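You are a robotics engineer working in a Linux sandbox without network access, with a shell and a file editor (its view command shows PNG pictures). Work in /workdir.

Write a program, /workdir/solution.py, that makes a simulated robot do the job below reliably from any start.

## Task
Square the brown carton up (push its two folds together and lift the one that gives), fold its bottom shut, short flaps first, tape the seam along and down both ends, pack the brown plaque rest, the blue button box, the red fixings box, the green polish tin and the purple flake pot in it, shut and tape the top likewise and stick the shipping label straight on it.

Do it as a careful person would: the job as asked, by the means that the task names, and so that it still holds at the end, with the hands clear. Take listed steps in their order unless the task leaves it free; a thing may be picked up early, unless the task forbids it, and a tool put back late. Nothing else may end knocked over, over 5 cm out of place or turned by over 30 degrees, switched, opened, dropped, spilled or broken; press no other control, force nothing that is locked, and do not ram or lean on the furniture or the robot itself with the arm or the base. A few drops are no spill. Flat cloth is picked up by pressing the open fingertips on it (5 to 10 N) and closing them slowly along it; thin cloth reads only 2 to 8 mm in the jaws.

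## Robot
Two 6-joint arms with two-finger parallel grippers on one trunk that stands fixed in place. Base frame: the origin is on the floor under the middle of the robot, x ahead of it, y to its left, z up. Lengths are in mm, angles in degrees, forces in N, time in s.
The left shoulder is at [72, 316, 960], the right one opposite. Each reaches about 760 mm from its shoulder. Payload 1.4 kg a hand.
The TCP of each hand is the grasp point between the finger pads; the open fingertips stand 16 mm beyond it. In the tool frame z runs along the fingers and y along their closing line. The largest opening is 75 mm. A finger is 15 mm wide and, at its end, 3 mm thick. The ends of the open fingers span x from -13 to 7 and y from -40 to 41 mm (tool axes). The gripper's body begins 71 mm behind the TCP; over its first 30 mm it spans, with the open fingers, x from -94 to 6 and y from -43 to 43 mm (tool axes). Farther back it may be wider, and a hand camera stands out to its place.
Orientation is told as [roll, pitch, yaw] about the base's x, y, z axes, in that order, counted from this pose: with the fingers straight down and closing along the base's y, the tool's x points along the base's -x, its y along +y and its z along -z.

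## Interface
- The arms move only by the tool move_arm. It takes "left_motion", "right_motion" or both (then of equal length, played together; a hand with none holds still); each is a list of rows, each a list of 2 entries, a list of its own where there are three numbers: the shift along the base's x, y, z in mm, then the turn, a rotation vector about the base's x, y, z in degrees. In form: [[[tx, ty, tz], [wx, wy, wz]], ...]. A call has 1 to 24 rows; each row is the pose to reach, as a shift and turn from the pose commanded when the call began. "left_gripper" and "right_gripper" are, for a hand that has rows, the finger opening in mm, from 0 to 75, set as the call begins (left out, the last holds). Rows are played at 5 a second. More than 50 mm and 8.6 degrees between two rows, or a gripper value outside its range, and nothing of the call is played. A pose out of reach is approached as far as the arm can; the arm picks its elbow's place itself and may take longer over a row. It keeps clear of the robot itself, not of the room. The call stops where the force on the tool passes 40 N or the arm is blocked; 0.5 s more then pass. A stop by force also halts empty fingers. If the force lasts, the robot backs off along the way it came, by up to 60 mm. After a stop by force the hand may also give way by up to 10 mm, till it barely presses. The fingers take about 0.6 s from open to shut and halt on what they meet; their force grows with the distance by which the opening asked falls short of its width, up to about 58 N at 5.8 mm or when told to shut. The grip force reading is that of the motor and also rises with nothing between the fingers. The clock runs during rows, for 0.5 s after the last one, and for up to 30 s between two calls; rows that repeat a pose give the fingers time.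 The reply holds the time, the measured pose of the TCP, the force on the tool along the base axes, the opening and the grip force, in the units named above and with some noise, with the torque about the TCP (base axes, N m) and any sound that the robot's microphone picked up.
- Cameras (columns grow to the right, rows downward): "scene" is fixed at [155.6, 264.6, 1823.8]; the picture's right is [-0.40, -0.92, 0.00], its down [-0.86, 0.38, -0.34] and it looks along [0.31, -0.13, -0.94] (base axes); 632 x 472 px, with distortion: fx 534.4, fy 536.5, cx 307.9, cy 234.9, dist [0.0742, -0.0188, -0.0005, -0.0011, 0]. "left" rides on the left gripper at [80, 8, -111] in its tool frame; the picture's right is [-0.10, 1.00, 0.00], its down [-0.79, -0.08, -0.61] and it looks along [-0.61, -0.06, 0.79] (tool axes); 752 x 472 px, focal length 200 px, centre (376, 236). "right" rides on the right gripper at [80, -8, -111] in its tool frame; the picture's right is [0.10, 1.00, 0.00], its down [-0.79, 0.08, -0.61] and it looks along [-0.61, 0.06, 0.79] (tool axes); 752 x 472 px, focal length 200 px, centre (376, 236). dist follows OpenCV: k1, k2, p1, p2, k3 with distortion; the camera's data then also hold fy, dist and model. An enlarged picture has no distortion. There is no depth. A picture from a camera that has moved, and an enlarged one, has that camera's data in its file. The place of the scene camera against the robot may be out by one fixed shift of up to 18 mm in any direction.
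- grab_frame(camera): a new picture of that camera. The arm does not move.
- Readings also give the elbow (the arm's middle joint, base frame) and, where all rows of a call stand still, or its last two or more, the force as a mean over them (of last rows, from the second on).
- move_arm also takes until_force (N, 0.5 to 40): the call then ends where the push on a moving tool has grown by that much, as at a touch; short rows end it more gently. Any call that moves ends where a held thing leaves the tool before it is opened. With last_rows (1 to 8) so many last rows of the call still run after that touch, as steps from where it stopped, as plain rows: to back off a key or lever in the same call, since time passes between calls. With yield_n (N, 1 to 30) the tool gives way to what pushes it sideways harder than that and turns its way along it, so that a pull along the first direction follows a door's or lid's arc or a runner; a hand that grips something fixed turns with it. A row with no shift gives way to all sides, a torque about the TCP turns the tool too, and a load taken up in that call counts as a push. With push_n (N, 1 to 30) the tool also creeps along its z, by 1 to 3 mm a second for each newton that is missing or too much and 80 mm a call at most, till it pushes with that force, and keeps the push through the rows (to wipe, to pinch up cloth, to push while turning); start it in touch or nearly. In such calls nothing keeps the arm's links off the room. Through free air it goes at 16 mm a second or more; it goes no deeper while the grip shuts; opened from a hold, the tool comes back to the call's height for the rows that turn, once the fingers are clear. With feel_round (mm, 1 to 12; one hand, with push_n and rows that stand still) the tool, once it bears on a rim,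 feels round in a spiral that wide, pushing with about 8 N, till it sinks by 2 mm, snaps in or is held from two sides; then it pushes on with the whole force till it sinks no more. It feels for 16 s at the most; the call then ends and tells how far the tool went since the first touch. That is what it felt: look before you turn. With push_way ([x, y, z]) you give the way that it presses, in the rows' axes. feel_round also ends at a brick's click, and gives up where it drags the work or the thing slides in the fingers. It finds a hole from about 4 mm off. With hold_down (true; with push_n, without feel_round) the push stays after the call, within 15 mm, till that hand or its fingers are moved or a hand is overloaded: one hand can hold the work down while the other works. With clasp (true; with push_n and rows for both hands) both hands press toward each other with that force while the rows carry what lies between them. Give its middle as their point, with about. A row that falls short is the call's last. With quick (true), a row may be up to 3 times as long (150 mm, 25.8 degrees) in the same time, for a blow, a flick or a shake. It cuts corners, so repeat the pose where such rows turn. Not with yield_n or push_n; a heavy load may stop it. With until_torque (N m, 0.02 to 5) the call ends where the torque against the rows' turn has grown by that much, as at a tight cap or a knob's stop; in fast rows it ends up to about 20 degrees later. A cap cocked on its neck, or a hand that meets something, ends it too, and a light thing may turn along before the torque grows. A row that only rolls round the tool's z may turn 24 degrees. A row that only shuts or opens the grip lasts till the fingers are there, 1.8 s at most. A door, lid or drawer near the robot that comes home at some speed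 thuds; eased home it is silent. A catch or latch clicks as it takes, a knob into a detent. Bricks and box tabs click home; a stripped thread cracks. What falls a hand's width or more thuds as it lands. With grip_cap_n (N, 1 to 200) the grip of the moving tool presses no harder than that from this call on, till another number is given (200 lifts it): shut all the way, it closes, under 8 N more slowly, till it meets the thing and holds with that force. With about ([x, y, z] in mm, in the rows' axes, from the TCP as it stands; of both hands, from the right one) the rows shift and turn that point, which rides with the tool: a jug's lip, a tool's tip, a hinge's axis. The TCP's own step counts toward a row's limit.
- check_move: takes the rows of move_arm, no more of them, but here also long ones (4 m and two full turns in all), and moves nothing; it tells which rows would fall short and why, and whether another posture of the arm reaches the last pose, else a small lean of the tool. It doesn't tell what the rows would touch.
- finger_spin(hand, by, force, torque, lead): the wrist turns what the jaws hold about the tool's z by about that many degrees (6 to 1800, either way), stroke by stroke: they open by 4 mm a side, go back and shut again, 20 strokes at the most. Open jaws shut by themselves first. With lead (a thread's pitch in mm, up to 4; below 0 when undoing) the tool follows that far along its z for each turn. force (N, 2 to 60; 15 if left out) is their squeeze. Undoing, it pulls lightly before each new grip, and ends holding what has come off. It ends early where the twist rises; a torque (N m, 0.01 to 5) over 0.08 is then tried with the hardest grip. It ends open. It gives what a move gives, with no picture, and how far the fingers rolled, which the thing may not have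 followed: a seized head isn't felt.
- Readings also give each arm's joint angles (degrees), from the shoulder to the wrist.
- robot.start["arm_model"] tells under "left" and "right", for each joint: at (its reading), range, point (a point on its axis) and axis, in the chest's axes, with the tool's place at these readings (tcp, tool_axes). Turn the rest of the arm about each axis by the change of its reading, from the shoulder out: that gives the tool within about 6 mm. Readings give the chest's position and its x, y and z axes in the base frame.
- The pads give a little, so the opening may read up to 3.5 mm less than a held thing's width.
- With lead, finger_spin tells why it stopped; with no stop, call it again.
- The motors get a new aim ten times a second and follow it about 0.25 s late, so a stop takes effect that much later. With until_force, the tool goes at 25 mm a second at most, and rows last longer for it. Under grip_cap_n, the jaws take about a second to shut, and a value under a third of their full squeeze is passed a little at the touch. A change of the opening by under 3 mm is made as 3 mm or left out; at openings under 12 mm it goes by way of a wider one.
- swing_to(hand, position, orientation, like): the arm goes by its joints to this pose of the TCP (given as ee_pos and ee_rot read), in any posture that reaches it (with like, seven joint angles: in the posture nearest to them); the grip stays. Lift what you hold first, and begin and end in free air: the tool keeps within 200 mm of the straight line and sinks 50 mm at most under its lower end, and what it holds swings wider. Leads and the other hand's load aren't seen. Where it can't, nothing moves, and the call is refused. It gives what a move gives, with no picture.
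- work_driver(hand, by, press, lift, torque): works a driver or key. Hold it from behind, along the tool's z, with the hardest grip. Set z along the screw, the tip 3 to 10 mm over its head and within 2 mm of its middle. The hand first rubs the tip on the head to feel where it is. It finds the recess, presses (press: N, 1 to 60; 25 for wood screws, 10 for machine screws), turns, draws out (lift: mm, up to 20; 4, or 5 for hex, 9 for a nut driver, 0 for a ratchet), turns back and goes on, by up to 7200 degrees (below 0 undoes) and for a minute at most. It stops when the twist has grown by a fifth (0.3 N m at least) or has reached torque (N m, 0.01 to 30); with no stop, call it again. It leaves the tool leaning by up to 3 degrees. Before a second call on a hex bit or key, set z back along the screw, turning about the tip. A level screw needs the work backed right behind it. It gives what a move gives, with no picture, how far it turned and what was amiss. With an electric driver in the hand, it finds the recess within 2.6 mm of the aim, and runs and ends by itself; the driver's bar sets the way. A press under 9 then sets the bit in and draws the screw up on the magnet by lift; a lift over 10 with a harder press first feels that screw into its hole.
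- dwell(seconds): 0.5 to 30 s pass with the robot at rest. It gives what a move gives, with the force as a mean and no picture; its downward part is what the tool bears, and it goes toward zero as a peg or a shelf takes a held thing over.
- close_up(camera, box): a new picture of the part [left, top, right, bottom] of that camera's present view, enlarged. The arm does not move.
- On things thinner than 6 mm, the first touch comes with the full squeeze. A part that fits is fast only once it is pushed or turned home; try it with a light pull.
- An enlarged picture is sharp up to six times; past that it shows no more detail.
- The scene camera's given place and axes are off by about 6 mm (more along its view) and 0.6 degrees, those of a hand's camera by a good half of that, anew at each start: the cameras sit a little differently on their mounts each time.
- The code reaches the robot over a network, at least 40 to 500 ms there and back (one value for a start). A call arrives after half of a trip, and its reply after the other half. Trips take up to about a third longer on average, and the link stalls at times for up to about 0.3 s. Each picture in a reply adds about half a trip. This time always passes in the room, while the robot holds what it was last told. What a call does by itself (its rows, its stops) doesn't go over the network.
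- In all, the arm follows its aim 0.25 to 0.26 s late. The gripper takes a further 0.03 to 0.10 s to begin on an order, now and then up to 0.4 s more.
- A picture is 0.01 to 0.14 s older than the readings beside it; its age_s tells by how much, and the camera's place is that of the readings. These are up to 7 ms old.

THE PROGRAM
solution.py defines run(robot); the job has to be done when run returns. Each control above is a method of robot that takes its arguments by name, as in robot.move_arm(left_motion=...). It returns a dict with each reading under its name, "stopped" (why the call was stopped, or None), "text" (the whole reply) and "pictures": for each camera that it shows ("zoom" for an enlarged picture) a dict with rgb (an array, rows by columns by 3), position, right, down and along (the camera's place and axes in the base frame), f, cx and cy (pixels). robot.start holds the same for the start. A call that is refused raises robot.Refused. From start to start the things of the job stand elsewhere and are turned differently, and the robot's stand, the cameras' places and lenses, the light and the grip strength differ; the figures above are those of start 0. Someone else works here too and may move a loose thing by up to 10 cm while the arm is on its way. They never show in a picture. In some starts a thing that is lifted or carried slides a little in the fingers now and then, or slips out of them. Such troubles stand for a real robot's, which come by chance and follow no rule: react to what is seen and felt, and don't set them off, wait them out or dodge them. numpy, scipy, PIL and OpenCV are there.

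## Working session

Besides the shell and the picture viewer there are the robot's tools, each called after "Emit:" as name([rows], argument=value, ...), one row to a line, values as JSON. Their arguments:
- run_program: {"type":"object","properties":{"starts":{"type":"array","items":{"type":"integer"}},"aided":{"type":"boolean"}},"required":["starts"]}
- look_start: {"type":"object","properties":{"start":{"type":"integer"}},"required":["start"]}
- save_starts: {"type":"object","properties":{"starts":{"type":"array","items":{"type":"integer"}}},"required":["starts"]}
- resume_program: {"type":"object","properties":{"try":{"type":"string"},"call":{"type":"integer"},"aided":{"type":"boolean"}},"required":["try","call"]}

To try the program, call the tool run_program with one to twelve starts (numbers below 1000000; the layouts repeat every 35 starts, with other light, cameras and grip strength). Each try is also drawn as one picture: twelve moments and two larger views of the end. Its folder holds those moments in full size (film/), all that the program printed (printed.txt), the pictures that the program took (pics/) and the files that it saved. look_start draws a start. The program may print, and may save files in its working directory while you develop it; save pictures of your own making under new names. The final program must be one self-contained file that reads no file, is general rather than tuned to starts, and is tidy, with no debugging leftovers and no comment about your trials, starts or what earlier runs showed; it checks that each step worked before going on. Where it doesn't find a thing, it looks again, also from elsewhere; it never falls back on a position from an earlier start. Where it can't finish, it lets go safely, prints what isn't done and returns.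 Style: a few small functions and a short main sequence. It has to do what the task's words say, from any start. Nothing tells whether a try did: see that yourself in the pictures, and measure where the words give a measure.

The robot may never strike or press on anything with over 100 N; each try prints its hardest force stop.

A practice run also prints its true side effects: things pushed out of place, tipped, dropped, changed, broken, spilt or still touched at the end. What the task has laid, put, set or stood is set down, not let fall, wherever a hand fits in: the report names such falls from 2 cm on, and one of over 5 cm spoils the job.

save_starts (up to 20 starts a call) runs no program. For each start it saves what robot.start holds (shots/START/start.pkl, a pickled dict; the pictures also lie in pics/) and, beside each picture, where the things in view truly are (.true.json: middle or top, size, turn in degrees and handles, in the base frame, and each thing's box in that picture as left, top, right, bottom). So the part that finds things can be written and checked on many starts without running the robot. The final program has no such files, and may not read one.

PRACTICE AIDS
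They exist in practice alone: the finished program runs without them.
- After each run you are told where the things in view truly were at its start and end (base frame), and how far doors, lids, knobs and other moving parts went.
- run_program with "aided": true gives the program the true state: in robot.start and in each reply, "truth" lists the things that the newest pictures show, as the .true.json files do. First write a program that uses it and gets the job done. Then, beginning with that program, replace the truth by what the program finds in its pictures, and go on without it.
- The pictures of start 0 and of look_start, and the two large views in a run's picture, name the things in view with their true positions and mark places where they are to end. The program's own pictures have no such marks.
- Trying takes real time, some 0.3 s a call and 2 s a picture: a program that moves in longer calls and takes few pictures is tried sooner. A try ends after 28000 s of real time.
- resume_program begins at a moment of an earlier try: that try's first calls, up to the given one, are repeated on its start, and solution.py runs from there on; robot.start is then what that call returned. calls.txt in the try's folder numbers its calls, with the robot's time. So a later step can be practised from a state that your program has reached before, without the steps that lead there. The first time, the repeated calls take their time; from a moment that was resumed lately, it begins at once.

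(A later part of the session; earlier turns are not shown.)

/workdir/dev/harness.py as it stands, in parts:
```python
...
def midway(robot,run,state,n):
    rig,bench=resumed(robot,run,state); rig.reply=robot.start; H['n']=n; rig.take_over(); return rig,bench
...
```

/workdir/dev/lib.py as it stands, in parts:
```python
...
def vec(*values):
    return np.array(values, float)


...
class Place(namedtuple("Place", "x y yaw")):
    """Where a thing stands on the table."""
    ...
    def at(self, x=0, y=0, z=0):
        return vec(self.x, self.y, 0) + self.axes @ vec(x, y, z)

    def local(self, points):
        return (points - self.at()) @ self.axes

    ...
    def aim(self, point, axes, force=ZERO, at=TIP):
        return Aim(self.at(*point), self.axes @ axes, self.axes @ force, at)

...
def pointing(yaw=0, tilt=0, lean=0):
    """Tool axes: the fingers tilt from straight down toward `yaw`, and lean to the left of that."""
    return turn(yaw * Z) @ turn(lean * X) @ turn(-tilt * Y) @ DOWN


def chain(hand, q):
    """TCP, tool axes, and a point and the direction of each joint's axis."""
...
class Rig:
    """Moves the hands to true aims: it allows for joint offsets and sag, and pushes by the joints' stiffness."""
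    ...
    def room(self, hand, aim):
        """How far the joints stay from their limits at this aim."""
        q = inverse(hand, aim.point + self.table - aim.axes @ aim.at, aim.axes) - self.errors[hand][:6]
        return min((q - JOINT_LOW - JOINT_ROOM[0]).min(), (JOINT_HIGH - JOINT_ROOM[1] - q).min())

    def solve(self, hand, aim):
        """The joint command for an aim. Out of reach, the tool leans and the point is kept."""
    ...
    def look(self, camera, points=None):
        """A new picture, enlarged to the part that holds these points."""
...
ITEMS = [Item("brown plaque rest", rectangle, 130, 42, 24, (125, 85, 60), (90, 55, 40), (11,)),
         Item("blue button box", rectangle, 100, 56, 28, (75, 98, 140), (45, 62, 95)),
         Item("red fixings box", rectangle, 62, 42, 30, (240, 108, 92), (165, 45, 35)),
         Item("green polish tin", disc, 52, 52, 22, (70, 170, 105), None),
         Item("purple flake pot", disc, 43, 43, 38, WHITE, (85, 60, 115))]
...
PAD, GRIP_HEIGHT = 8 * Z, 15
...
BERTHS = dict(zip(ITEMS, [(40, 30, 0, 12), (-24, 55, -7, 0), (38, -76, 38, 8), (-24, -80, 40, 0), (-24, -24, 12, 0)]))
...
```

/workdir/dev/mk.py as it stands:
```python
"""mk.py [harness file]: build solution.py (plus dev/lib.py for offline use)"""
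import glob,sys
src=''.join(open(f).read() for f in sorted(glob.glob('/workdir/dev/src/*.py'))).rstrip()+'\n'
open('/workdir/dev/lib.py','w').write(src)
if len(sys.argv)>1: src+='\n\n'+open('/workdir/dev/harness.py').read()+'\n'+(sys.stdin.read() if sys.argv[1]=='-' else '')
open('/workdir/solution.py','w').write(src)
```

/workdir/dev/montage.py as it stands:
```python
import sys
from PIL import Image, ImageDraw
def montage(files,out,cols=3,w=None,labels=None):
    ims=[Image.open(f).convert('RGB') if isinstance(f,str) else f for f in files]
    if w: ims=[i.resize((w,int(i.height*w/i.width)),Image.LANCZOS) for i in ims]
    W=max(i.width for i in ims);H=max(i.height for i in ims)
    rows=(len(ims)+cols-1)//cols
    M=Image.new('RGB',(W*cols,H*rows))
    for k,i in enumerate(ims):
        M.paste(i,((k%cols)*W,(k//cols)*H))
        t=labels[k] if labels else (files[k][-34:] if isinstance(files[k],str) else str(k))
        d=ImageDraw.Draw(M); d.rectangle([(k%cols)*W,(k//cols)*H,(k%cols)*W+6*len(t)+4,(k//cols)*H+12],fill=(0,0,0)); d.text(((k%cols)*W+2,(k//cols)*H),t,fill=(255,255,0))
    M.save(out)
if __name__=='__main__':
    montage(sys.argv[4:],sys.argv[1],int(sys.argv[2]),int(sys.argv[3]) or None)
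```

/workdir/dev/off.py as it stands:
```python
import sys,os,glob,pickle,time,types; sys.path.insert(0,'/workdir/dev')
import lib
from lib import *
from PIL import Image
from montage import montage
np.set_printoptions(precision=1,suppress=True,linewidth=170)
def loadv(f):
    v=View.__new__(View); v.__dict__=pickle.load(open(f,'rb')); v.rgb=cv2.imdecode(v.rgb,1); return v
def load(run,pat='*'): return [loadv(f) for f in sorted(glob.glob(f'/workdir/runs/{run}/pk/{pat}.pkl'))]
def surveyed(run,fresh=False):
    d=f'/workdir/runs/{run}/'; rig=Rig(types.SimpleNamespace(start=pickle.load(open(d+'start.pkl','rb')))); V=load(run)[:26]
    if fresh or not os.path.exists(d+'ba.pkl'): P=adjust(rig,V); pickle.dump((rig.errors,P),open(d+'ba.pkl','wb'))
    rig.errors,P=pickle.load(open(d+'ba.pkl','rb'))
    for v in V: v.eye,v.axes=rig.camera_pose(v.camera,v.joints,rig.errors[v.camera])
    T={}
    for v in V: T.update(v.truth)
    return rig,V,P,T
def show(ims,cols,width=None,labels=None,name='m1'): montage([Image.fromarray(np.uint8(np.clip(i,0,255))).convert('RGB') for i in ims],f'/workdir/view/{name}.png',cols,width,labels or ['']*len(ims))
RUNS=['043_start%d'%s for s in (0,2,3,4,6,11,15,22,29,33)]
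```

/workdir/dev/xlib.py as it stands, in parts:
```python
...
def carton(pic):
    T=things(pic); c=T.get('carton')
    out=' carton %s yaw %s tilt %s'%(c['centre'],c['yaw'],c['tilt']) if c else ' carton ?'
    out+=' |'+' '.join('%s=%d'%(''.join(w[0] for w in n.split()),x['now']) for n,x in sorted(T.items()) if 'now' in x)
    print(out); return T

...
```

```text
truly, at the start (base frame, mm): brown carton middle [417.0, 97.0, 742.0], turned -86.0 degrees; brown plaque rest middle [417.0, 362.0, 767.0], turned 134.0 degrees; brown carton inside top [372.0, 93.0, 828.0], turned -86.0 degrees; blue button box middle [620.0, 497.0, 769.0], turned 134.0 degrees; red fixings box middle [500.0, 499.0, 770.0], turned 134.0 degrees; green polish tin middle [498.0, 385.0, 766.0], turned 134.0 degrees; purple flake pot middle [571.0, 421.0, 774.0], turned 134.0 degrees; shipping label middle [414.0, -420.0, 830.0], turned -84.0 degrees; label feeder middle [440.0, -417.0, 792.0], turned -84.0 degrees; packing board middle [451.0, -343.0, 747.0], turned -84.0 degrees; red tape gun middle [440.0, -259.0, 784.0], turned 6.0 degrees; brown carton right bottom flap middle [343.0, -114.0, 745.0], turned to -0.0 degrees (shut 90.0, open 0.0); brown carton back bottom flap middle [336.0, -80.0, 752.0], turned to 0.0 degrees (shut 90.0, open 0.0); brown carton right wall middle [432.0, -108.0, 745.0], turned to 2.0 degrees (shut 90.0, open 0.0); brown carton back wall middle [430.0, -72.0, 752.0], turned to 178.0 degrees (shut 90.0, open 0.0); order board middle [517.0, 445.0, 747.0], turned 134.0 degrees
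truly, at the end (base frame, mm): brown carton middle [451.0, -133.0, 792.0], turned -167.0 degrees; brown carton inside top [432.0, -49.0, 748.0], turned -167.0 degrees; shipping label middle [435.0, -88.0, 845.0], turned -77.0 degrees; brown carton right top flap middle [355.0, -66.0, 839.0], turned to 90.0 degrees (shut 90.0, open 0.0); brown carton front top flap middle [441.0, -91.0, 843.0], turned to 90.2 degrees (shut 90.0, open 0.0); brown carton right wall middle [313.0, -75.0, 792.0], turned to 89.9 degrees (shut 90.0, open 0.0); red tape gun middle [438.0, -259.0, 784.0], turned 5.0 degrees; brown carton back top flap middle [422.0, -6.0, 843.0], turned to 90.1 degrees (shut 90.0, open 0.0); label feeder middle [440.0, -417.0, 792.0], turned -84.0 degrees; brown carton left top flap middle [509.0, -31.0, 839.0], turned to 90.0 degrees (shut 90.0, open 0.0); packing board middle [451.0, -343.0, 747.0], turned -84.0 degrees; brown carton front bottom flap middle [441.0, -91.0, 742.0], turned to 90.0 degrees (shut 90.0, open 0.0); order board middle [517.0, 445.0, 747.0], turned 134.0 degrees; brown carton back wall middle [413.0, 36.0, 792.0], turned to 90.1 degrees (shut 90.0, open 0.0)
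truly, parts that move: brown carton right bottom flap turns from 90 (shut) to 0 (open) degrees: -0 at the start, -0 to 143.7 on the way, 89.7 at the end; brown carton back bottom flap turns from 90 (shut) to 0 (open) degrees: 0 at the start, 0 to 90.3 on the way, 90 at the end; brown carton right wall turns from 90 (shut) to 0 (open) degrees: 2 at the start, 2 to 135 on the way, 89.9 at the end; brown carton back wall turns from 90 (shut) to 0 (open) degrees: 178 at the start, 45 to 178 on the way, 90.1 at the end; brown carton left top flap turns from 90 (shut) to 0 (open) degrees: 0 at the start, -74.6 to 137.2 on the way, 90 at the end; brown carton left wall turns from 90 (shut) to 0 (open) degrees: 2 at the start, 2 to 135 on the way, 89.9 at the end; brown carton front top flap turns from 90 (shut) to 0 (open) degrees: 0 at the start, -6.8 to 90.3 on the way, 90.2 at the end; brown carton left bottom flap turns from 90 (shut) to 0 (open) degrees: 0 at the start, 0 to 145.3 on the way, 89.7 at the end

start 139: the program ran to its end; ended at 1011 s after 457 calls; force stops 0; side effects: none; picture: runs/094_start139/film.png
truly, at the start (base frame, mm): brown plaque rest middle [386.0, 360.0, 767.0], turned 124.0 degrees; brown carton inside top [452.0, 117.0, 828.0], turned -95.0 degrees; blue button box middle [610.0, 456.0, 769.0], turned 124.0 degrees; red fixings box middle [492.0, 479.0, 770.0], turned 124.0 degrees; green polish tin middle [470.0, 368.0, 766.0], turned 124.0 degrees; purple flake pot middle [548.0, 391.0, 774.0], turned 124.0 degrees; shipping label middle [459.0, -413.0, 830.0], turned -85.0 degrees; brown carton back bottom flap middle [388.0, -48.0, 752.0], turned to 0.0 degrees (shut 90.0, open 0.0); brown carton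 right bottom flap middle [389.0, -83.0, 745.0], turned to -0.0 degrees (shut 90.0, open 0.0); brown carton back wall middle [481.0, -56.0, 752.0], turned to 178.0 degrees (shut 90.0, open 0.0); brown carton front bottom flap middle [403.0, 122.0, 742.0], turned to 0.0 degrees (shut 90.0, open 0.0); brown carton right wall middle [478.0, -91.0, 745.0], turned to 2.0 degrees (shut 90.0, open 0.0); brown carton left bottom flap middle [410.0, 156.0, 749.0], turned to 0.0 degrees (shut 90.0, open 0.0); brown carton left wall middle [499.0, 148.0, 749.0], turned to 2.0 degrees (shut 90.0, open 0.0); brown carton back top flap middle [575.0, -64.0, 752.0], turned to 0.0 degrees (shut 90.0, open 0.0); red tape gun middle [490.0, -252.0, 784.0], turned 5.0 degrees
truly, at the end (base frame, mm): brown carton middle [470.0, -119.0, 792.0], turned -166.0 degrees; brown carton inside top [449.0, -35.0, 748.0], turned -166.0 degrees; shipping label middle [453.0, -71.0, 846.0], turned -77.0 degrees; brown carton right top flap middle [373.0, -54.0, 839.0], turned to 90.0 degrees (shut 90.0, open 0.0); brown carton front top flap middle [460.0, -77.0, 843.0], turned to 90.2 degrees (shut 90.0, open 0.0); brown carton right wall middle [331.0, -64.0, 792.0], turned to 89.9 degrees (shut 90.0, open 0.0); red tape gun middle [494.0, -252.0, 784.0], turned 3.0 degrees; brown carton back top flap middle [439.0, 7.0, 843.0], turned to 90.2 degrees (shut 90.0, open 0.0); label feeder middle [485.0, -411.0, 792.0], turned -85.0 degrees; brown carton left top flap middle [526.0, -16.0, 839.0], turned to 90.0 degrees (shut 90.0, open 0.0); packing board middle [499.0, -337.0, 747.0], turned -86.0 degrees; brown carton back wall middle [428.0, 49.0, 792.0], turned to 90.1 degrees (shut 90.0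, open 0.0); brown carton front bottom flap middle [460.0, -77.0, 742.0], turned to 90.0 degrees (shut 90.0, open 0.0); order board middle [499.0, 424.0, 747.0], turned 124.0 degrees
truly, parts that move: brown carton back bottom flap turns from 90 (shut) to 0 (open) degrees: 0 at the start, -1.4 to 90.3 on the way, 90 at the end; brown carton right bottom flap turns from 90 (shut) to 0 (open) degrees: -0 at the start, -0 to 146.8 on the way, 89.7 at the end; brown carton back wall turns from 90 (shut) to 0 (open) degrees: 178 at the start, 45 to 178 on the way, 90.1 at the end; brown carton front bottom flap turns from 90 (shut) to 0 (open) degrees: 0 at the start, -1.5 to 90.3 on the way, 90 at the end; brown carton right wall turns from 90 (shut) to 0 (open) degrees: 2 at the start, 2 to 135 on the way, 89.9 at the end; brown carton left bottom flap turns from 90 (shut) to 0 (open) degrees: 0 at the start, 0 to 143.5 on the way, 89.7 at the end; brown carton left wall turns from 90 (shut) to 0 (open) degrees: 2 at the start, 2 to 121.1 on the way, 89.9 at the end; brown carton back top flap turns from 90 (shut) to 0 (open) degrees: 0 at the start, -0.6 to 90.3 on the way, 90.2 at the end

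start 137: the program ran to its end; ended at 864 s after 384 calls; force stops 0; side effects: none; picture: runs/094_start137/film.png
truly, at the start (base frame, mm): brown plaque rest middle [462.0, 581.0, 767.0], turned 34.0 degrees; brown carton inside top [432.0, 125.0, 828.0], turned -90.0 degrees; blue button box middle [560.0, 357.0, 769.0], turned 34.0 degrees; red fixings box middle [582.0, 475.0, 770.0], turned 34.0 degrees; green polish tin middle [471.0, 497.0, 766.0], turned 34.0 degrees; purple flake pot middle [494.0, 419.0, 774.0], turned 34.0 degrees; shipping label middle [457.0, -417.0, 830.0], turned -90.0 degrees; label feeder middle [483.0, -417.0, 792.0], turned -90.0 degrees; packing board middle [502.0, -345.0, 747.0], turned -90.0 degrees; red tape gun middle [500.0, -260.0, 784.0], turned 0.0 degrees; brown carton right bottom flap middle [387.0, -80.0, 745.0], turned to -0.0 degrees (shut 90.0, open 0.0); brown carton back bottom flap middle [383.0, -45.0, 752.0], turned to 0.0 degrees (shut 90.0, open 0.0); brown carton back wall middle [477.0, -45.0, 752.0], turned to 178.0 degrees (shut 90.0, open 0.0); order board middle [527.0, 468.0, 747.0], turned 34.0 degrees
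truly, at the end (base frame, mm): brown carton middle [469.0, -112.0, 792.0], turned -165.0 degrees; brown carton inside top [446.0, -28.0, 748.0], turned -165.0 degrees; shipping label middle [451.0, -64.0, 845.0], turned -73.0 degrees; brown carton right top flap middle [370.0, -49.0, 839.0], turned to 90.0 degrees (shut 90.0, open 0.0); brown carton front top flap middle [458.0, -70.0, 843.0], turned to 90.2 degrees (shut 90.0, open 0.0); brown carton right wall middle [329.0, -61.0, 792.0], turned to 89.9 degrees (shut 90.0, open 0.0); red tape gun middle [496.0, -261.0, 784.0], turned -1.0 degrees; label feeder middle [483.0, -417.0, 792.0], turned -90.0 degrees; brown carton back top flap middle [435.0, 14.0, 843.0], turned to 90.2 degrees (shut 90.0, open 0.0); packing board middle [502.0, -345.0, 747.0], turned -90.0 degrees; brown carton back wall middle [423.0, 55.0, 792.0], turned to 90.1 degrees (shut 90.0, open 0.0); brown carton left top flap middle [522.0, -7.0, 839.0], turned to 90.0 degrees (shut 90.0, open 0.0); brown carton front bottom flap middle [458.0, -70.0, 742.0], turned to 90.0 degrees (shut 90.0, open 0.0)
truly, parts that move: brown carton right bottom flap turns from 90 (shut) to 0 (open) degrees: -0 at the start, -0 to 146.7 on the way, 89.7 at the end; brown carton back bottom flap turns from 90 (shut) to 0 (open) degrees: 0 at the start, 0 to 90.3 on the way, 90 at the end; brown carton back wall turns from 90 (shut) to 0 (open) degrees: 178 at the start, 45 to 178 on the way, 90.1 at the end; brown carton left wall turns from 90 (shut) to 0 (open) degrees: 2 at the start, 2 to 135 on the way, 89.9 at the end; brown carton left bottom flap turns from 90 (shut) to 0 (open) degrees: 0 at the start, 0 to 144.7 on the way, 89.7 at the end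; brown carton left top flap turns from 90 (shut) to 0 (open) degrees: 0 at the start, -77.1 to 137.2 on the way, 90 at the end; brown carton front bottom flap turns from 90 (shut) to 0 (open) degrees: 0 at the start, 0 to 90.3 on the way, 90 at the end; brown carton front top flap turns from 90 (shut) to 0 (open) degrees: 0 at the start, -8.2 to 90.3 on the way, 90.2 at the end

start 116: the program ran to its end; ended at 832 s after 383 calls; force stops 0; side effects: none; picture: runs/094_start116/film.png
truly, at the start (base frame, mm): brown plaque rest middle [567.0, 569.0, 767.0], turned 13.0 degrees; brown carton inside top [483.0, 66.0, 828.0], turned -93.0 degrees; blue button box middle [576.0, 324.0, 769.0], turned 13.0 degrees; red fixings box middle [640.0, 426.0, 770.0], turned 13.0 degrees; green polish tin middle [545.0, 487.0, 766.0], turned 13.0 degrees; purple flake pot middle [537.0, 406.0, 774.0], turned 13.0 degrees; shipping label middle [566.0, -460.0, 830.0], turned -87.0 degrees; label feeder middle [592.0, -458.0, 792.0], turned -87.0 degrees; brown carton right bottom flap middle [427.0, -137.0, 745.0], turned to -0.0 degrees (shut 90.0, open 0.0); packing board middle [607.0, -385.0, 747.0], turned -87.0 degrees; brown carton back bottom flap middle [425.0, -101.0, 752.0], turned to 0.0 degrees (shut 90.0, open 0.0); red tape gun middle [601.0, -300.0, 784.0], turned 3.0 degrees; brown carton back wall middle [518.0, -106.0, 752.0], turned to 178.0 degrees (shut 90.0, open 0.0)
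truly, at the end (base frame, mm): brown carton middle [482.0, -129.0, 792.0], turned -169.0 degrees; brown carton inside top [465.0, -44.0, 748.0], turned -169.0 degrees; blue button box middle [525.0, -7.0, 761.0], turned -168.0 degrees; red fixings box middle [399.0, -94.0, 762.0], turned -169.0 degrees; shipping label middle [473.0, -84.0, 845.0], turned -79.0 degrees; brown carton right top flap middle [388.0, -59.0, 839.0], turned to 90.0 degrees (shut 90.0, open 0.0); brown carton front top flap middle [474.0, -87.0, 843.0], turned to 90.3 degrees (shut 90.0, open 0.0); brown carton right wall middle [346.0, -67.0, 792.0], turned to 89.9 degrees (shut 90.0, open 0.0); brown carton back top flap middle [457.0, -1.0, 843.0], turned to 90.2 degrees (shut 90.0, open 0.0); brown carton back wall middle [448.0, 41.0, 792.0], turned to 90.1 degrees (shut 90.0, open 0.0); brown carton left top flap middle [543.0, -28.0, 839.0], turned to 90.0 degrees (shut 90.0, open 0.0)
truly, parts that move: brown carton right bottom flap turns from 90 (shut) to 0 (open) degrees: -0 at the start, -0 to 143.1 on the way, 89.7 at the end; brown carton back bottom flap turns from 90 (shut) to 0 (open) degrees: 0 at the start, 0 to 90.4 on the way, 90 at the end; brown carton back wall turns from 90 (shut) to 0 (open) degrees: 178 at the start, 45 to 178 on the way, 90.1 at the end; brown carton left bottom flap turns from 90 (shut) to 0 (open) degrees: 0 at the start, 0 to 145.9 on the way, 89.7 at the end; brown carton left wall turns from 90 (shut) to 0 (open) degrees: 2 at the start, 2 to 118.5 on the way, 89.9 at the end; brown carton right wall turns from 90 (shut) to 0 (open) degrees: 2 at the start, 2 to 135 on the way, 89.9 at the end; brown carton right top flap turns from 90 (shut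) to 0 (open) degrees: -0 at the start, -72.5 to 135.2 on the way, 90 at the end; brown carton front bottom flap turns from 90 (shut) to 0 (open) degrees: 0 at the start, 0 to 90.4 on the way, 90 at the end

start 119: the program ran to its end; ended at 858 s after 411 calls; force stops 1, the hardest at 48 N; side effects: none; picture: runs/094_start119/film.png
truly, at the start (base frame, mm): brown carton middle [377.0, -25.0, 742.0], turned -90.0 degrees; brown plaque rest middle [433.0, 152.0, 767.0], turned 171.0 degrees; brown carton inside top [332.0, -25.0, 828.0], turned -90.0 degrees; blue button box middle [513.0, 383.0, 769.0], turned 171.0 degrees; red fixings box middle [416.0, 311.0, 770.0], turned 171.0 degrees; green polish tin middle [484.0, 220.0, 766.0], turned 171.0 degrees; purple flake pot middle [520.0, 293.0, 774.0], turned 172.0 degrees; shipping label middle [353.0, -535.0, 830.0], turned -94.0 degrees; brown carton front bottom flap middle [283.0, -25.0, 742.0], turned to 0.0 degrees (shut 90.0, open 0.0); brown carton left bottom flap middle [287.0, 10.0, 749.0], turned to 0.0 degrees (shut 90.0, open 0.0); brown carton back bottom flap middle [283.0, -195.0, 752.0], turned to 0.0 degrees (shut 90.0, open 0.0); brown carton left wall middle [377.0, 10.0, 749.0], turned to 2.0 degrees (shut 90.0, open 0.0); brown carton back wall middle [377.0, -195.0, 752.0], turned to 178.0 degrees (shut 90.0, open 0.0); brown carton front top flap middle [471.0, -25.0, 742.0], turned to 0.0 degrees (shut 90.0, open 0.0); brown carton left top flap middle [467.0, 10.0, 749.0], turned to 0.0 degrees (shut 90.0, open 0.0); brown carton back top flap middle [471.0, -195.0, 752.0], turned to 0.0 degrees (shut 90.0, open 0.0)
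truly, at the end (base frame, mm): brown carton middle [485.0, -123.0, 792.0], turned -170.0 degrees; brown plaque rest middle [529.0, -65.0, 759.0], turned 10.0 degrees; brown carton inside top [470.0, -38.0, 748.0], turned -170.0 degrees; green polish tin middle [391.0, -29.0, 758.0], turned 13.0 degrees; purple flake pot middle [443.0, -23.0, 765.0], turned 4.0 degrees; shipping label middle [484.0, -76.0, 845.0], turned -81.0 degrees; red tape gun middle [405.0, -388.0, 784.0], turned -7.0 degrees; brown carton back top flap middle [463.0, 5.0, 843.0], turned to 90.2 degrees (shut 90.0, open 0.0); label feeder middle [379.0, -537.0, 792.0], turned -94.0 degrees; brown carton right top flap middle [392.0, -51.0, 839.0], turned to 90.0 degrees (shut 90.0, open 0.0); brown carton back wall middle [455.0, 48.0, 792.0], turned to 90.2 degrees (shut 90.0, open 0.0); packing board middle [403.0, -466.0, 747.0], turned -94.0 degrees; order board middle [462.0, 280.0, 747.0], turned 172.0 degrees; brown carton left top flap middle [548.0, -25.0, 839.0], turned to 90.0 degrees (shut 90.0, open 0.0); brown carton front top flap middle [478.0, -81.0, 843.0], turned to 90.3 degrees (shut 90.0, open 0.0); brown carton right wall middle [350.0, -58.0, 792.0], turned to 89.8 degrees (shut 90.0, open 0.0)
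truly, parts that move: brown carton front bottom flap turns from 90 (shut) to 0 (open) degrees: 0 at the start, 0 to 90.3 on the way, 90 at the end; brown carton left bottom flap turns from 90 (shut) to 0 (open) degrees: 0 at the start, 0 to 143.7 on the way, 89.7 at the end; brown carton back bottom flap turns from 90 (shut) to 0 (open) degrees: 0 at the start, 0 to 90.3 on the way, 90 at the end; brown carton left wall turns from 90 (shut) to 0 (open) degrees: 2 at the start, 2 to 135 on the way, 89.8 at the end; brown carton back wall turns from 90 (shut) to 0 (open) degrees: 178 at the start, 45 to 178 on the way, 90.2 at the end; brown carton front top flap turns from 90 (shut) to 0 (open) degrees: 0 at the start, -3.2 to 90.3 on the way, 90.3 at the end; brown carton left top flap turns from 90 (shut) to 0 (open) degrees: 0 at the start, -73.6 to 137.2 on the way, 90 at the end; brown carton back top flap turns from 90 (shut) to 0 (open) degrees: 0 at the start, -0.6 to 90.3 on the way, 90.2 at the end

start 124: the program ran to its end; ended at 949 s after 407 calls; force stops 0; side effects: none; picture: runs/094_start124/film.png
truly, at the start (base frame, mm): brown carton middle [344.0, 11.0, 742.0], turned -81.0 degrees; brown plaque rest middle [364.0, 461.0, 767.0], turned 33.0 degrees; brown carton inside top [300.0, 4.0, 828.0], turned -81.0 degrees; blue button box middle [458.0, 236.0, 769.0], turned 33.0 degrees; red fixings box middle [482.0, 354.0, 770.0], turned 33.0 degrees; green polish tin middle [372.0, 377.0, 766.0], turned 33.0 degrees; purple flake pot middle [393.0, 299.0, 774.0], turned 33.0 degrees; shipping label middle [355.0, -525.0, 830.0], turned -88.0 degrees; brown carton back bottom flap middle [277.0, -171.0, 752.0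], turned to 0.0 degrees (shut 90.0, open 0.0); brown carton front bottom flap middle [252.0, -3.0, 742.0], turned to 0.0 degrees (shut 90.0, open 0.0); brown carton left bottom flap middle [250.0, 32.0, 749.0], turned to 0.0 degrees (shut 90.0, open 0.0); order board middle [427.0, 347.0, 747.0], turned 33.0 degrees; brown carton back wall middle [370.0, -157.0, 752.0], turned to 178.0 degrees (shut 90.0, open 0.0); brown carton left wall middle [339.0, 46.0, 749.0], turned to 2.0 degrees (shut 90.0, open 0.0); brown carton right bottom flap middle [287.0, -205.0, 745.0], turned to -0.0 degrees (shut 90.0, open 0.0); brown carton right wall middle [376.0, -192.0, 745.0], turned to 2.0 degrees (shut 90.0, open 0.0)
truly, at the end (base frame, mm): brown carton middle [479.0, -112.0, 792.0], turned -166.0 degrees; brown carton inside top [458.0, -27.0, 748.0], turned -166.0 degrees; blue button box middle [515.0, 14.0, 761.0], turned -167.0 degrees; shipping label middle [464.0, -67.0, 845.0], turned -77.0 degrees; red tape gun middle [388.0, -373.0, 784.0], turned 0.0 degrees; brown carton back top flap middle [447.0, 15.0, 843.0], turned to 90.2 degrees (shut 90.0, open 0.0); label feeder middle [381.0, -524.0, 792.0], turned -88.0 degrees; brown carton back wall middle [437.0, 57.0, 792.0], turned to 90.2 degrees (shut 90.0, open 0.0); brown carton right top flap middle [382.0, -46.0, 839.0], turned to 90.0 degrees (shut 90.0, open 0.0); packing board middle [398.0, -452.0, 747.0], turned -88.0 degrees; brown carton front top flap middle [469.0, -70.0, 843.0], turned to 90.3 degrees (shut 90.0, open 0.0); order board middle [427.0, 347.0, 747.0], turned 33.0 degrees; brown carton left top flap middle [534.0, -8.0, 839.0], turned to 90.0 degrees (shut 90.0, open 0.0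); brown carton right wall middle [340.0, -57.0, 792.0], turned to 89.8 degrees (shut 90.0, open 0.0)
truly, parts that move: brown carton back bottom flap turns from 90 (shut) to 0 (open) degrees: 0 at the start, 0 to 90.3 on the way, 90 at the end; brown carton front bottom flap turns from 90 (shut) to 0 (open) degrees: 0 at the start, 0 to 90.3 on the way, 90 at the end; brown carton left bottom flap turns from 90 (shut) to 0 (open) degrees: 0 at the start, 0 to 142.6 on the way, 89.7 at the end; brown carton back wall turns from 90 (shut) to 0 (open) degrees: 178 at the start, 45 to 178 on the way, 90.2 at the end; brown carton left wall turns from 90 (shut) to 0 (open) degrees: 2 at the start, 2 to 116.8 on the way, 89.8 at the end; brown carton right bottom flap turns from 90 (shut) to 0 (open) degrees: -0 at the start, -0 to 144.8 on the way, 89.7 at the end; brown carton right wall turns from 90 (shut) to 0 (open) degrees: 2 at the start, 2 to 135 on the way, 89.8 at the end; brown carton right top flap turns from 90 (shut) to 0 (open) degrees: -0 at the start, -73.7 to 135.2 on the way, 90 at the end

start 131: the program ran to its end; ended at 873 s after 390 calls; force stops 0; side effects: none; picture: runs/094_start131/film.png
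truly, at the start (base frame, mm): brown carton middle [436.0, 129.0, 742.0], turned -90.0 degrees; brown plaque rest middle [452.0, 500.0, 767.0], turned 64.0 degrees; brown carton inside top [392.0, 128.0, 828.0], turned -90.0 degrees; blue button box middle [649.0, 356.0, 769.0], turned 64.0 degrees; red fixings box middle [609.0, 469.0, 770.0], turned 64.0 degrees; green polish tin middle [502.0, 432.0, 766.0], turned 64.0 degrees; purple flake pot middle [561.0, 376.0, 774.0], turned 64.0 degrees; shipping label middle [463.0, -402.0, 830.0], turned -89.0 degrees; label feeder middle [489.0, -401.0, 792.0], turned -89.0 degrees; packing board middle [507.0, -329.0, 747.0], turned -89.0 degrees; red tape gun middle [504.0, -244.0, 784.0], turned 1.0 degrees; brown carton right bottom flap middle [347.0, -77.0, 745.0], turned to -0.0 degrees (shut 90.0, open 0.0); brown carton right wall middle [437.0, -77.0, 745.0], turned to 2.0 degrees (shut 90.0, open 0.0); brown carton back bottom flap middle [343.0, -42.0, 752.0], turned to 0.0 degrees (shut 90.0, open 0.0); brown carton back wall middle [437.0, -41.0, 752.0], turned to 178.0 degrees (shut 90.0, open 0.0)
truly, at the end (base frame, mm): brown carton middle [464.0, -119.0, 792.0], turned -168.0 degrees; brown carton inside top [445.0, -35.0, 748.0], turned -168.0 degrees; blue button box middle [492.0, 5.0, 761.0], turned -169.0 degrees; shipping label middle [450.0, -72.0, 845.0], turned -77.0 degrees; brown carton right top flap middle [368.0, -51.0, 839.0], turned to 90.0 degrees (shut 90.0, open 0.0); brown carton front top flap middle [454.0, -77.0, 843.0], turned to 90.2 degrees (shut 90.0, open 0.0); brown carton right wall middle [326.0, -61.0, 792.0], turned to 89.8 degrees (shut 90.0, open 0.0);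 brown carton back top flap middle [435.0, 8.0, 843.0], turned to 90.2 degrees (shut 90.0, open 0.0); red tape gun middle [504.0, -244.0, 784.0], turned 0.0 degrees; label feeder middle [489.0, -401.0, 792.0], turned -89.0 degrees; brown carton left top flap middle [522.0, -18.0, 839.0], turned to 90.0 degrees (shut 90.0, open 0.0); packing board middle [507.0, -329.0, 747.0], turned -89.0 degrees; brown carton front bottom flap middle [454.0, -77.0, 742.0], turned to 90.0 degrees (shut 90.0, open 0.0); brown carton back wall middle [426.0, 50.0, 792.0], turned to 90.2 degrees (shut 90.0, open 0.0)
truly, parts that move: brown carton right bottom flap turns from 90 (shut) to 0 (open) degrees: -0 at the start, -0 to 145.2 on the way, 89.7 at the end; brown carton right wall turns from 90 (shut) to 0 (open) degrees: 2 at the start, 2 to 135 on the way, 89.8 at the end; brown carton back bottom flap turns from 90 (shut) to 0 (open) degrees: 0 at the start, 0 to 90.3 on the way, 90 at the end; brown carton back wall turns from 90 (shut) to 0 (open) degrees: 178 at the start, 45 to 178 on the way, 90.2 at the end; brown carton left wall turns from 90 (shut) to 0 (open) degrees: 2 at the start, 2 to 119.7 on the way, 89.8 at the end; brown carton left top flap turns from 90 (shut) to 0 (open) degrees: 0 at the start, -77.2 to 137.2 on the way, 90 at the end; brown carton left bottom flap turns from 90 (shut) to 0 (open) degrees: 0 at the start, 0 to 143.6 on the way, 89.7 at the end; brown carton front top flap turns from 90 (shut) to 0 (open) degrees: 0 at the start, -6.4 to 90.3 on the way, 90.2 at the end

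start 132: the program ran to its end; ended at 999 s after 390 calls; force stops 0; side effects: none; picture: runs/094_start132/film.png
truly, at the start (base frame, mm): brown carton middle [527.0, 125.0, 742.0], turned -90.0 degrees; brown plaque rest middle [429.0, 443.0, 767.0], turned 115.0 degrees; brown carton inside top [482.0, 125.0, 828.0], turned -90.0 degrees; blue button box middle [666.0, 504.0, 769.0], turned 115.0 degrees; red fixings box middle [553.0, 545.0, 770.0], turned 115.0 degrees; green polish tin middle [514.0, 439.0, 766.0], turned 115.0 degrees; purple flake pot middle [594.0, 448.0, 774.0], turned 115.0 degrees; shipping label middle [507.0, -417.0, 830.0], turned -90.0 degrees; brown carton back bottom flap middle [433.0, -45.0, 752.0], turned to 0.0 degrees (shut 90.0, open 0.0); brown carton front bottom flap middle [433.0, 125.0, 742.0], turned to 0.0 degrees (shut 90.0, open 0.0); brown carton left bottom flap middle [437.0, 160.0, 749.0], turned to 0.0 degrees (shut 90.0, open 0.0); brown carton back wall middle [527.0, -45.0, 752.0], turned to 178.0 degrees (shut 90.0, open 0.0); brown carton left wall middle [527.0, 160.0, 749.0], turned to 2.0 degrees (shut 90.0, open 0.0); brown carton back top flap middle [621.0, -45.0, 752.0], turned to 0.0 degrees (shut 90.0, open 0.0); red tape gun middle [550.0, -260.0, 784.0], turned 0.0 degrees; brown carton front top flap middle [621.0, 125.0, 742.0], turned to 0.0 degrees (shut 90.0, open 0.0)
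truly, at the end (base frame, mm): brown carton middle [477.0, -134.0, 792.0], turned -169.0 degrees; brown carton inside top [459.0, -49.0, 748.0], turned -169.0 degrees; shipping label middle [467.0, -88.0, 845.0], turned -78.0 degrees; brown carton right top flap middle [382.0, -64.0, 839.0], turned to 90.0 degrees (shut 90.0, open 0.0); brown carton front top flap middle [468.0, -92.0, 843.0], turned to 90.2 degrees (shut 90.0, open 0.0); brown carton right wall middle [340.0, -73.0, 792.0], turned to 90.0 degrees (shut 90.0, open 0.0); brown carton back top flap middle [451.0, -6.0, 843.0], turned to 90.1 degrees (shut 90.0, open 0.0); brown carton left top flap middle [536.0, -33.0, 839.0], turned to 90.0 degrees (shut 90.0, open 0.0); red tape gun middle [548.0, -259.0, 784.0], turned -2.0 degrees; label feeder middle [533.0, -417.0, 792.0], turned -90.0 degrees; brown carton front bottom flap middle [468.0, -92.0, 742.0], turned to 90.0 degrees (shut 90.0, open 0.0); brown carton back wall middle [442.0, 36.0, 792.0], turned to 90.0 degrees (shut 90.0, open 0.0); packing board middle [552.0, -345.0, 747.0], turned -90.0 degrees
truly, parts that move: brown carton back bottom flap turns from 90 (shut) to 0 (open) degrees: 0 at the start, 0 to 90.3 on the way, 90 at the end; brown carton front bottom flap turns from 90 (shut) to 0 (open) degrees: 0 at the start, 0 to 90.3 on the way, 90 at the end; brown carton left bottom flap turns from 90 (shut) to 0 (open) degrees: 0 at the start, 0 to 145.2 on the way, 89.7 at the end; brown carton back wall turns from 90 (shut) to 0 (open) degrees: 178 at the start, 45 to 178 on the way, 90 at the end; brown carton left wall turns from 90 (shut) to 0 (open) degrees: 2 at the start, 2 to 122.5 on the way, 90 at the end; brown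 carton back top flap turns from 90 (shut) to 0 (open) degrees: 0 at the start, -0.7 to 90.3 on the way, 90.1 at the end; brown carton front top flap turns from 90 (shut) to 0 (open) degrees: 0 at the start, -6 to 90.3 on the way, 90.2 at the end; brown carton left top flap turns from 90 (shut) to 0 (open) degrees: 0 at the start, -76.8 to 137.3 on the way, 90 at the end

start 109: the program ran to its end; ended at 992 s after 407 calls; force stops 0; side effects: none; picture: runs/094_start109/film.png
truly, at the start (base frame, mm): brown carton middle [445.0, 123.0, 742.0], turned -94.0 degrees; brown plaque rest middle [736.0, 408.0, 767.0], turned -91.0 degrees; brown carton inside top [400.0, 126.0, 828.0], turned -94.0 degrees; blue button box middle [496.0, 458.0, 769.0], turned -91.0 degrees; red fixings box middle [580.0, 371.0, 770.0], turned -91.0 degrees; green polish tin middle [661.0, 450.0, 766.0], turned -91.0 degrees; purple flake pot middle [585.0, 476.0, 774.0], turned -91.0 degrees; shipping label middle [455.0, -414.0, 830.0], turned -88.0 degrees; label feeder middle [481.0, -413.0, 792.0], turned -88.0 degrees; packing board middle [498.0, -340.0, 747.0], turned -88.0 degrees; red tape gun middle [493.0, -255.0, 784.0], turned 2.0 degrees; brown carton right bottom flap middle [342.0, -76.0, 745.0], turned to -0.0 degrees (shut 90.0, open 0.0); brown carton right wall middle [432.0, -82.0, 745.0], turned to 2.0 degrees (shut 90.0, open 0.0); brown carton back bottom flap middle [340.0, -41.0, 752.0], turned to 0.0 degrees (shut 90.0, open 0.0); brown carton back wall middle [434.0, -47.0, 752.0], turned to 178.0 degrees (shut 90.0, open 0.0); brown carton back top flap middle [528.0, -53.0, 752.0], turned to 0.0 degrees (shut 90.0, open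 0.0)
truly, at the end (base frame, mm): brown carton middle [469.0, -127.0, 792.0], turned -167.0 degrees; brown plaque rest middle [491.0, -75.0, 759.0], turned 14.0 degrees; brown carton inside top [450.0, -42.0, 748.0], turned -167.0 degrees; shipping label middle [454.0, -77.0, 845.0], turned -76.0 degrees; brown carton right top flap middle [373.0, -60.0, 839.0], turned to 90.0 degrees (shut 90.0, open 0.0); brown carton front top flap middle [460.0, -85.0, 843.0], turned to 90.2 degrees (shut 90.0, open 0.0); brown carton right wall middle [331.0, -69.0, 792.0], turned to 89.8 degrees (shut 90.0, open 0.0); red tape gun middle [489.0, -256.0, 784.0], turned 0.0 degrees; brown carton back top flap middle [440.0, 0.0, 843.0], turned to 90.2 degrees (shut 90.0, open 0.0); label feeder middle [481.0, -413.0, 792.0], turned -88.0 degrees; brown carton left top flap middle [527.0, -25.0, 839.0], turned to 90.0 degrees (shut 90.0, open 0.0); packing board middle [498.0, -340.0, 747.0], turned -88.0 degrees; brown carton back wall middle [430.0, 42.0, 792.0], turned to 90.2 degrees (shut 90.0, open 0.0); brown carton front bottom flap middle [460.0, -85.0, 742.0], turned to 90.0 degrees (shut 90.0, open 0.0)
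truly, parts that move: brown carton right bottom flap turns from 90 (shut) to 0 (open) degrees: -0 at the start, -0 to 143.2 on the way, 89.7 at the end; brown carton right wall turns from 90 (shut) to 0 (open) degrees: 2 at the start, 2 to 135 on the way, 89.8 at the end; brown carton back bottom flap turns from 90 (shut) to 0 (open) degrees: 0 at the start, 0 to 90.3 on the way, 90 at the end; brown carton back wall turns from 90 (shut) to 0 (open) degrees: 178 at the start, 45 to 178 on the way, 90.2 at the end; brown carton back top flap turns from 90 (shut) to 0 (open) degrees: 0 at the start, -0.4 to 90.3 on the way, 90.2 at the end; brown carton left wall turns from 90 (shut) to 0 (open) degrees: 2 at the start, 2 to 121.9 on the way, 89.8 at the end; brown carton left top flap turns from 90 (shut) to 0 (open) degrees: 0 at the start, -76.9 to 137.3 on the way, 90 at the end; brown carton left bottom flap turns from 90 (shut) to 0 (open) degrees: 0 at the start, 0 to 144.3 on the way, 89.7 at the end
```

```bash
cd /workdir; ./L 'EXC|Giving|Backing|labelled|leant|thud|INSIDE.*False|TAPED.*False|STILL.*False' | cut -c1-190; ./T | cut -c1-120
```

```text
## 094_start109
The carton is packed, taped and labelled.
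## 094_start112
The carton is packed, taped and labelled.
## 094_start115
  STILL 212 False
  NOTE 261 ['the left forearm leant on something, up to 5 N']
  NOTE 262 ['the left forearm leant on something, up to 5 N']
  STILL 273 False
  STILL 282 False
  STILL 291 False
The carton is packed, taped and labelled.
## 094_start116
The carton is packed, taped and labelled.
## 094_start119
Backing off: stopped in row 9 (left hand): the force on the tool passed its limit at 48 N (the readings are from after the stop); the commanded pose is now the measured one
  INSIDE 219 False
The carton is packed, taped and labelled.
## 094_start124
  NOTE 355 ['heard: thud', 'stopped in row 13 (right hand): the held thing left the tool; the commanded pose is now the measured one']
Backing off: stopped in row 13 (right hand): the held thing left the tool; the commanded pose is now the measured one
The carton is packed, taped and labelled.
## 094_start131
The carton is packed, taped and labelled.
## 094_start132
The carton is packed, taped and labelled.
## 094_start137
The carton is packed, taped and labelled.
## 094_start138
The carton is packed, taped and labelled.
## 094_start139
Backing off: stopped in row 6 (left hand): the held thing left the tool; the commanded pose is now the measured one
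  INSIDE 297 False
The carton is packed, taped and labelled.
## 094_start140
The carton is packed, taped and labelled.
02:24:41
109 117: - - r r - r - r rS - - - | 165  90 [446.6 -45.  -79.1] 0.92 
109 347: - - rS r - r - r rS - - - | 379  90 [446.6 -45.3 -77.9] 0.96 
112 116: - - r r - r - r rS - - - | 148  90 [448.3 -44.7 -79.4] 1.04 
112 323: - - rS r - r - r rS - - - | 355  90 [444.  -41.  -77.5] 1.08 
115 116: - - r r - r - r rS - - - | 148  90 [448.  -29.5 -77.9] 1.05 
115 363: - - rS r - r - r rS - - - | 395  90 [456.9 -20.3 -75.8] 0.95 
116 116: - - r r - r - r rS - - - | 148  90 [462.6 -42.5 -78.2] 1.09 
116 323: - - rS r - r - r rS - - - | 355  90 [465.  -38.5 -78.7] 1.05 
119 125: - - r r - r - r rS - - - | 157  90 [451.7 -41.9 -79.9] 0.78 
119 349: - - rS r - r - r rS - - - | 381  90 [446.5 -41.9 -80.7] 0.86 
124 116: - - r r - r - r rS - - - | 148  90 [443.2 -49.1 -83.6] 0.70 
124 330: - - rS r - r - r rS - - - TL | 378  90 [451.2 -48.4 -79.2] 0.70 
131 116: - - r r - r - r rS - - - | 148  90 [445.6 -42.2 -77.5] 0.85 
131 330: - - rS r - r - r rS - - - | 362  90 [444.4 -41.2 -78.4] 0.96 
132 117: - - r r - r - r rS - - - | 149  90 [445.3 -44.7 -78.9] 0.89 
132 330: - - rS r - r - r rS - - - | 362  90 [447.8 -43.4 -77.1] 0.85 
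137 117: - - r r - r - r rS - - - | 149  90 [445.6 -47.2 -78.7] 0.91 
137 324: - - rS r - r - r rS - - - | 356  90 [449.9 -48.4 -77.5] 0.92 
138 117: - - r r - r - r rS - - - | 149  90 [447.2 -39.3 -79.8] 0.81 
138 329: - - rS r - r - r rS - - - | 361  90 [447.8 -35.6 -76.3] 0.82 
139 124: - - r r - r - rS S - - - | 156  90 [446.6 -45.1 -77.8] 0.97 
139 165: - - r r - r - r rS - - - | 197  90 [446.6 -46.6 -77.5] 0.89 
139 397: - - rS r - r - r rS - - - | 429  90 [448.6 -50.  -77.3] 1.01 
140 125: - - r r - r - r rS - - - | 157  90 [445.  -45.  -77.5] 0.92 
140 342: - - rS r - r - r rS - - - | 374  90 [446.2 -42.9 -78.7] 0.92 
```

```bash
cd /workdir; ./G 094_start119 196 232 | grep -v "stand_back" | cut -c1-150; ./G 094_start115 252 266 | cut -c1-150
```

```text
SEE 196 t426 carton True [417.8 -53.6 -0.8] off [2.8 3.4 -0.8] s0.67 cpu2
== 196 t426 real 807 pack
== 196 t426 real 807 bring
 . 197 t432 slide:1024 l [416 95 89] e[-4 5 -3] F[0 1 1] w0 r [410 -200 89] e[-6 -3 -3] F[-1 0 1] w0
 . 198 t435 slide:1025 l [408 29 94] e[-3 1 2] F[-1 2 1] w0 r [420 -221 89] e[2 -3 -3] F[1 0 1] w0
 . 199 t436 slide:1026 l [418 74 154] e[7 -4 2] F[1 0 -2] w0 r [424 -267 152] e[5 2 0] F[1 -1 -1] w0
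SEE 203 t439 carton 0 [419. -91.3 2.8] off [4. 3.7 1.3] s0.64 cpu1
 . 204 t444 spread_flaps:1302 l [416 -13 145] e[1 2 3] F[0 0 2] w0 r [420 -168 143] e[-3 0 1] F[0 0 2] w0
 . 205 t448 spread_flaps:1303 l [408 67 110] e[-3 -12 7] F[0 -2 6] w0 r [422 -251 111] e[-6 11 8] F[-2 1 7] w0
 . 206 t450 spread_flaps:1304 l [421 47 242] e[9 -5 1] F[-4 2 -2] w0 r [433 -232 239] e[7 3 -1] F[-4 -1 0] w0
SEE 210 t452 carton -40 [421. -88.6 2.6] off [2. 2.6 -0.2] s0.68 cpu3
== 210 t452 real 844 take_item
 . 211 t459 home_in:816 l [400 303 32] e[3 -2 2] F[-3 1 0] w66
SEE 212 t459 red fixings box at rest [396.5 305.5 -9.5] off [0. 0.7 -1.2] s1.40 cpu1
 . 213 t463 take_item:1375 l [394 306 94] e[-3 1 -1] F[0 0 3] w66
SEE 214 t463 red fixings box at rest [400.6 299.9 -9.5] off [4.1 -5.6 0. ] s0.45 cpu1
 STILL 214 True
 NOTE 215 ['stopped in row 9 (left hand): the force on the tool passed its limit at 48 N (the readings are from after the stop); the commanded pose is
 . 215 t466 take_item:1379 l [404 302 54] e[8 -4 24] F[0 0 4] w66
Backing off: stopped in row 9 (left hand): the force on the tool passed its limit at 48 N (the readings are from after the stop); the commanded pose i
 . 216 t467 draw_back:425 r [302 -386 458] e[1 2 -2] F[-2 1 -1] w0
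 . 217 t469 draw_back:425 l [378 311 235] e[1 4 -3] F[0 0 -1] w66
 . 218 t470 shows_inside:1406 l [370 404 234] e[-7 4 -4] F[-2 -1 -2] w66
SEE 219 t470 red fixings box packed [407.7 269.9 -10.7] off [11.2 -35.5 -1.2] s0.92 cpu1
 INSIDE 219 False
SEE 225 t475 carton -40 [421. -88.6 2.6] off [0. 0. 0.] s0.67 cpu2
== 225 t475 real 875 take_item
 . 226 t481 home_in:816 l [408 268 29] e[0 -2 -1] F[-4 1 -2] w66
SEE 227 t481 red fixings box at rest [400.9 276.7 -10.7] off [-6.8 6.8 0. ] s1.35 cpu1
 . 228 t483 home_in:816 l [401 275 29] e[0 -2 -1] F[-3 0 -2] w66
SEE 229 t483 red fixings box at rest [400.9 277.4 -9.5] off [0. 0.7 1.2] s1.23 cpu1
 . 230 t487 take_item:1375 l [397 280 94] e[-4 3 -1] F[0 0 2] w66
SEE 231 t487 red fixings box at rest [403.1 276. -10.8] off [2.2 -1.3 -1.3] s0.40 cpu1
 STILL 231 True
 . 232 t490 take_item:1379 l [398 279 29] e[-3 1 -1] F[0 0 3] w66
 . 252 t561 home_in:816 l [545 591 32] e[4 -2 2] F[-4 -2 -2] w66
SEE 253 t561 brown plaque rest at rest [541.6 597.3 40. ] off [0.7 3.6 0.7] s1.13 cpu1
 . 254 t565 take_item:1375 l [541 596 94] e[0 -1 -1] F[-4 -1 0] w66
SEE 255 t565 brown plaque rest at rest [571. 616.1 40. ] off [29.4 18.8 0. ] s0.56 cpu1
 STILL 255 True
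 . 256 t568 take_item:1379 l [540 596 32] e[-1 -2 2] F[-2 -1 1] w66
 . 257 t571 take_item:1380 l [539 595 27] e[-2 -2 -3] F[5 2 0] w42
 . 258 t573 put_item:1394 l [541 597 235] e[-1 -1 -5] F[-2 -2 -2] w42
 . 259 t577 put_item:1395 l [440 95 261] e[-2 -3 -2] F[3 -4 2] w42
 . 260 t580 put_item:1396 l [455 102 74] e[-6 2 0] F[-3 3 0] w42
 NOTE 261 ['the left forearm leant on something, up to 5 N']
 . 261 t582 put_item:1397 l [462 105 26] e[1 0 4] F[0 0 7] w42
 NOTE 262 ['the left forearm leant on something, up to 5 N']
 . 262 t584 put_item:1398 l [466 104 26] e[5 -1 4] F[-3 1 2] w51
 . 263 t586 put_item:1399 l [447 100 248] e[6 -4 1] F[-3 2 0] w51
 . 264 t587 shows_inside:1406 l [441 104 248] e[0 0 1] F[-3 3 -2] w51
SEE 265 t587 brown plaque rest packed [469.3 94.6 93.8] off [20.7 -5.3 53.8] s0.91 cpu1
 INSIDE 265 True
 . 266 t591 stand_back:599 l [329 343 369] e[-1 -1 -1] F[2 2 3] w51 r [330 -198 369] e[0 -1 -1] F[0 0 -1] w0
```

```bash
cd /workdir/dev; python - <<'E'
from off import *
for run,n in (('094_start115',251),('094_start138',None),('091_start80',258)):
    fs=sorted(glob.glob(f'/workdir/runs/{run}/state_*.pkl'),key=lambda f:int(f.split('_')[-1][:-4]))
    f=f'/workdir/runs/{run}/state_{n}.pkl' if n else [x for x in fs if 230<int(x.split('_')[-1][:-4])<270][0]
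    d,b,items,reply=pickle.load(open(f,'rb')); rig=Rig.__new__(Rig); rig.__dict__=d; rig.load={}
    c=Place(*b['carton']); x,y,t,l=BERTHS[ITEMS[0]]
    a=c.aim(vec(x,y,22),pointing(-90,t,l),at=PAD); q=rig.solve('left',a); tcp,tool,P,D=chain('left',q+rig.errors['left'][:6])
    print(run,vec(*c),q,'room',rig.room('left',a)); print(c.local(P-rig.table)[2:],D[4], 'cam',c.local(tcp+tool@vec(87,8,-124)-rig.table))
E
ls ../runs/094_start115/film; python mk.py - <<'E'
def main(robot):
    rig,bench=midway(robot,'094_start115',251,261)
    rig.look('scene',bench.carton.at(0,0,150)+230*vec(X,-X,Y,-Y)); rig.look('right',bench.carton.at(0,0,200)+200*vec(X,-X,Z,-Z)); rig.look('left')
E
```

```text
094_start115 [422.9  72.6   3.4] [ 37.4  46.5  88.   26.9  98.2 -54.8] room 44.112911912432
[[-179.1  122.   400.2]
 [  -6.2   -6.6  269. ]
 [   4.5  -14.6  196.3]
 [   4.5  -14.6  196.3]] [ 0.8 -0.5  0.2] cam [ 21.6 116.2 155.9]
094_start138 [424.   62.3  -1.5] [ 33.8  48.3  86.9  35.6  96.3 -52.8] room 43.021012413754676
[[-187.3  109.8  401.5]
 [  -7.1   -7.   269. ]
 [   4.6  -14.6  196.4]
 [   4.6  -14.6  196.4]] [ 0.8 -0.6  0.2] cam [ 21.7 116.2 156.1]
091_start80 [424.4  78.9   2.4] [ 36.6  45.8  89.   26.2  97.9 -56.2] room 45.18740718166663
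[[-182.6  116.2  401.5]
 [  -6.7   -6.7  269. ]
 [   4.5  -14.5  196.2]
 [   4.5  -14.5  196.2]] [ 0.8 -0.5  0.2] cam [ 21.6 116.2 155.9]
00_0s.png
01_21s.png
02_80s.png
03_105s.png
04_160s.png
05_215s.png
06_309s.png
07_388s.png
08_486s.png
09_601s.png
10_830s.png
11_933s.png
```

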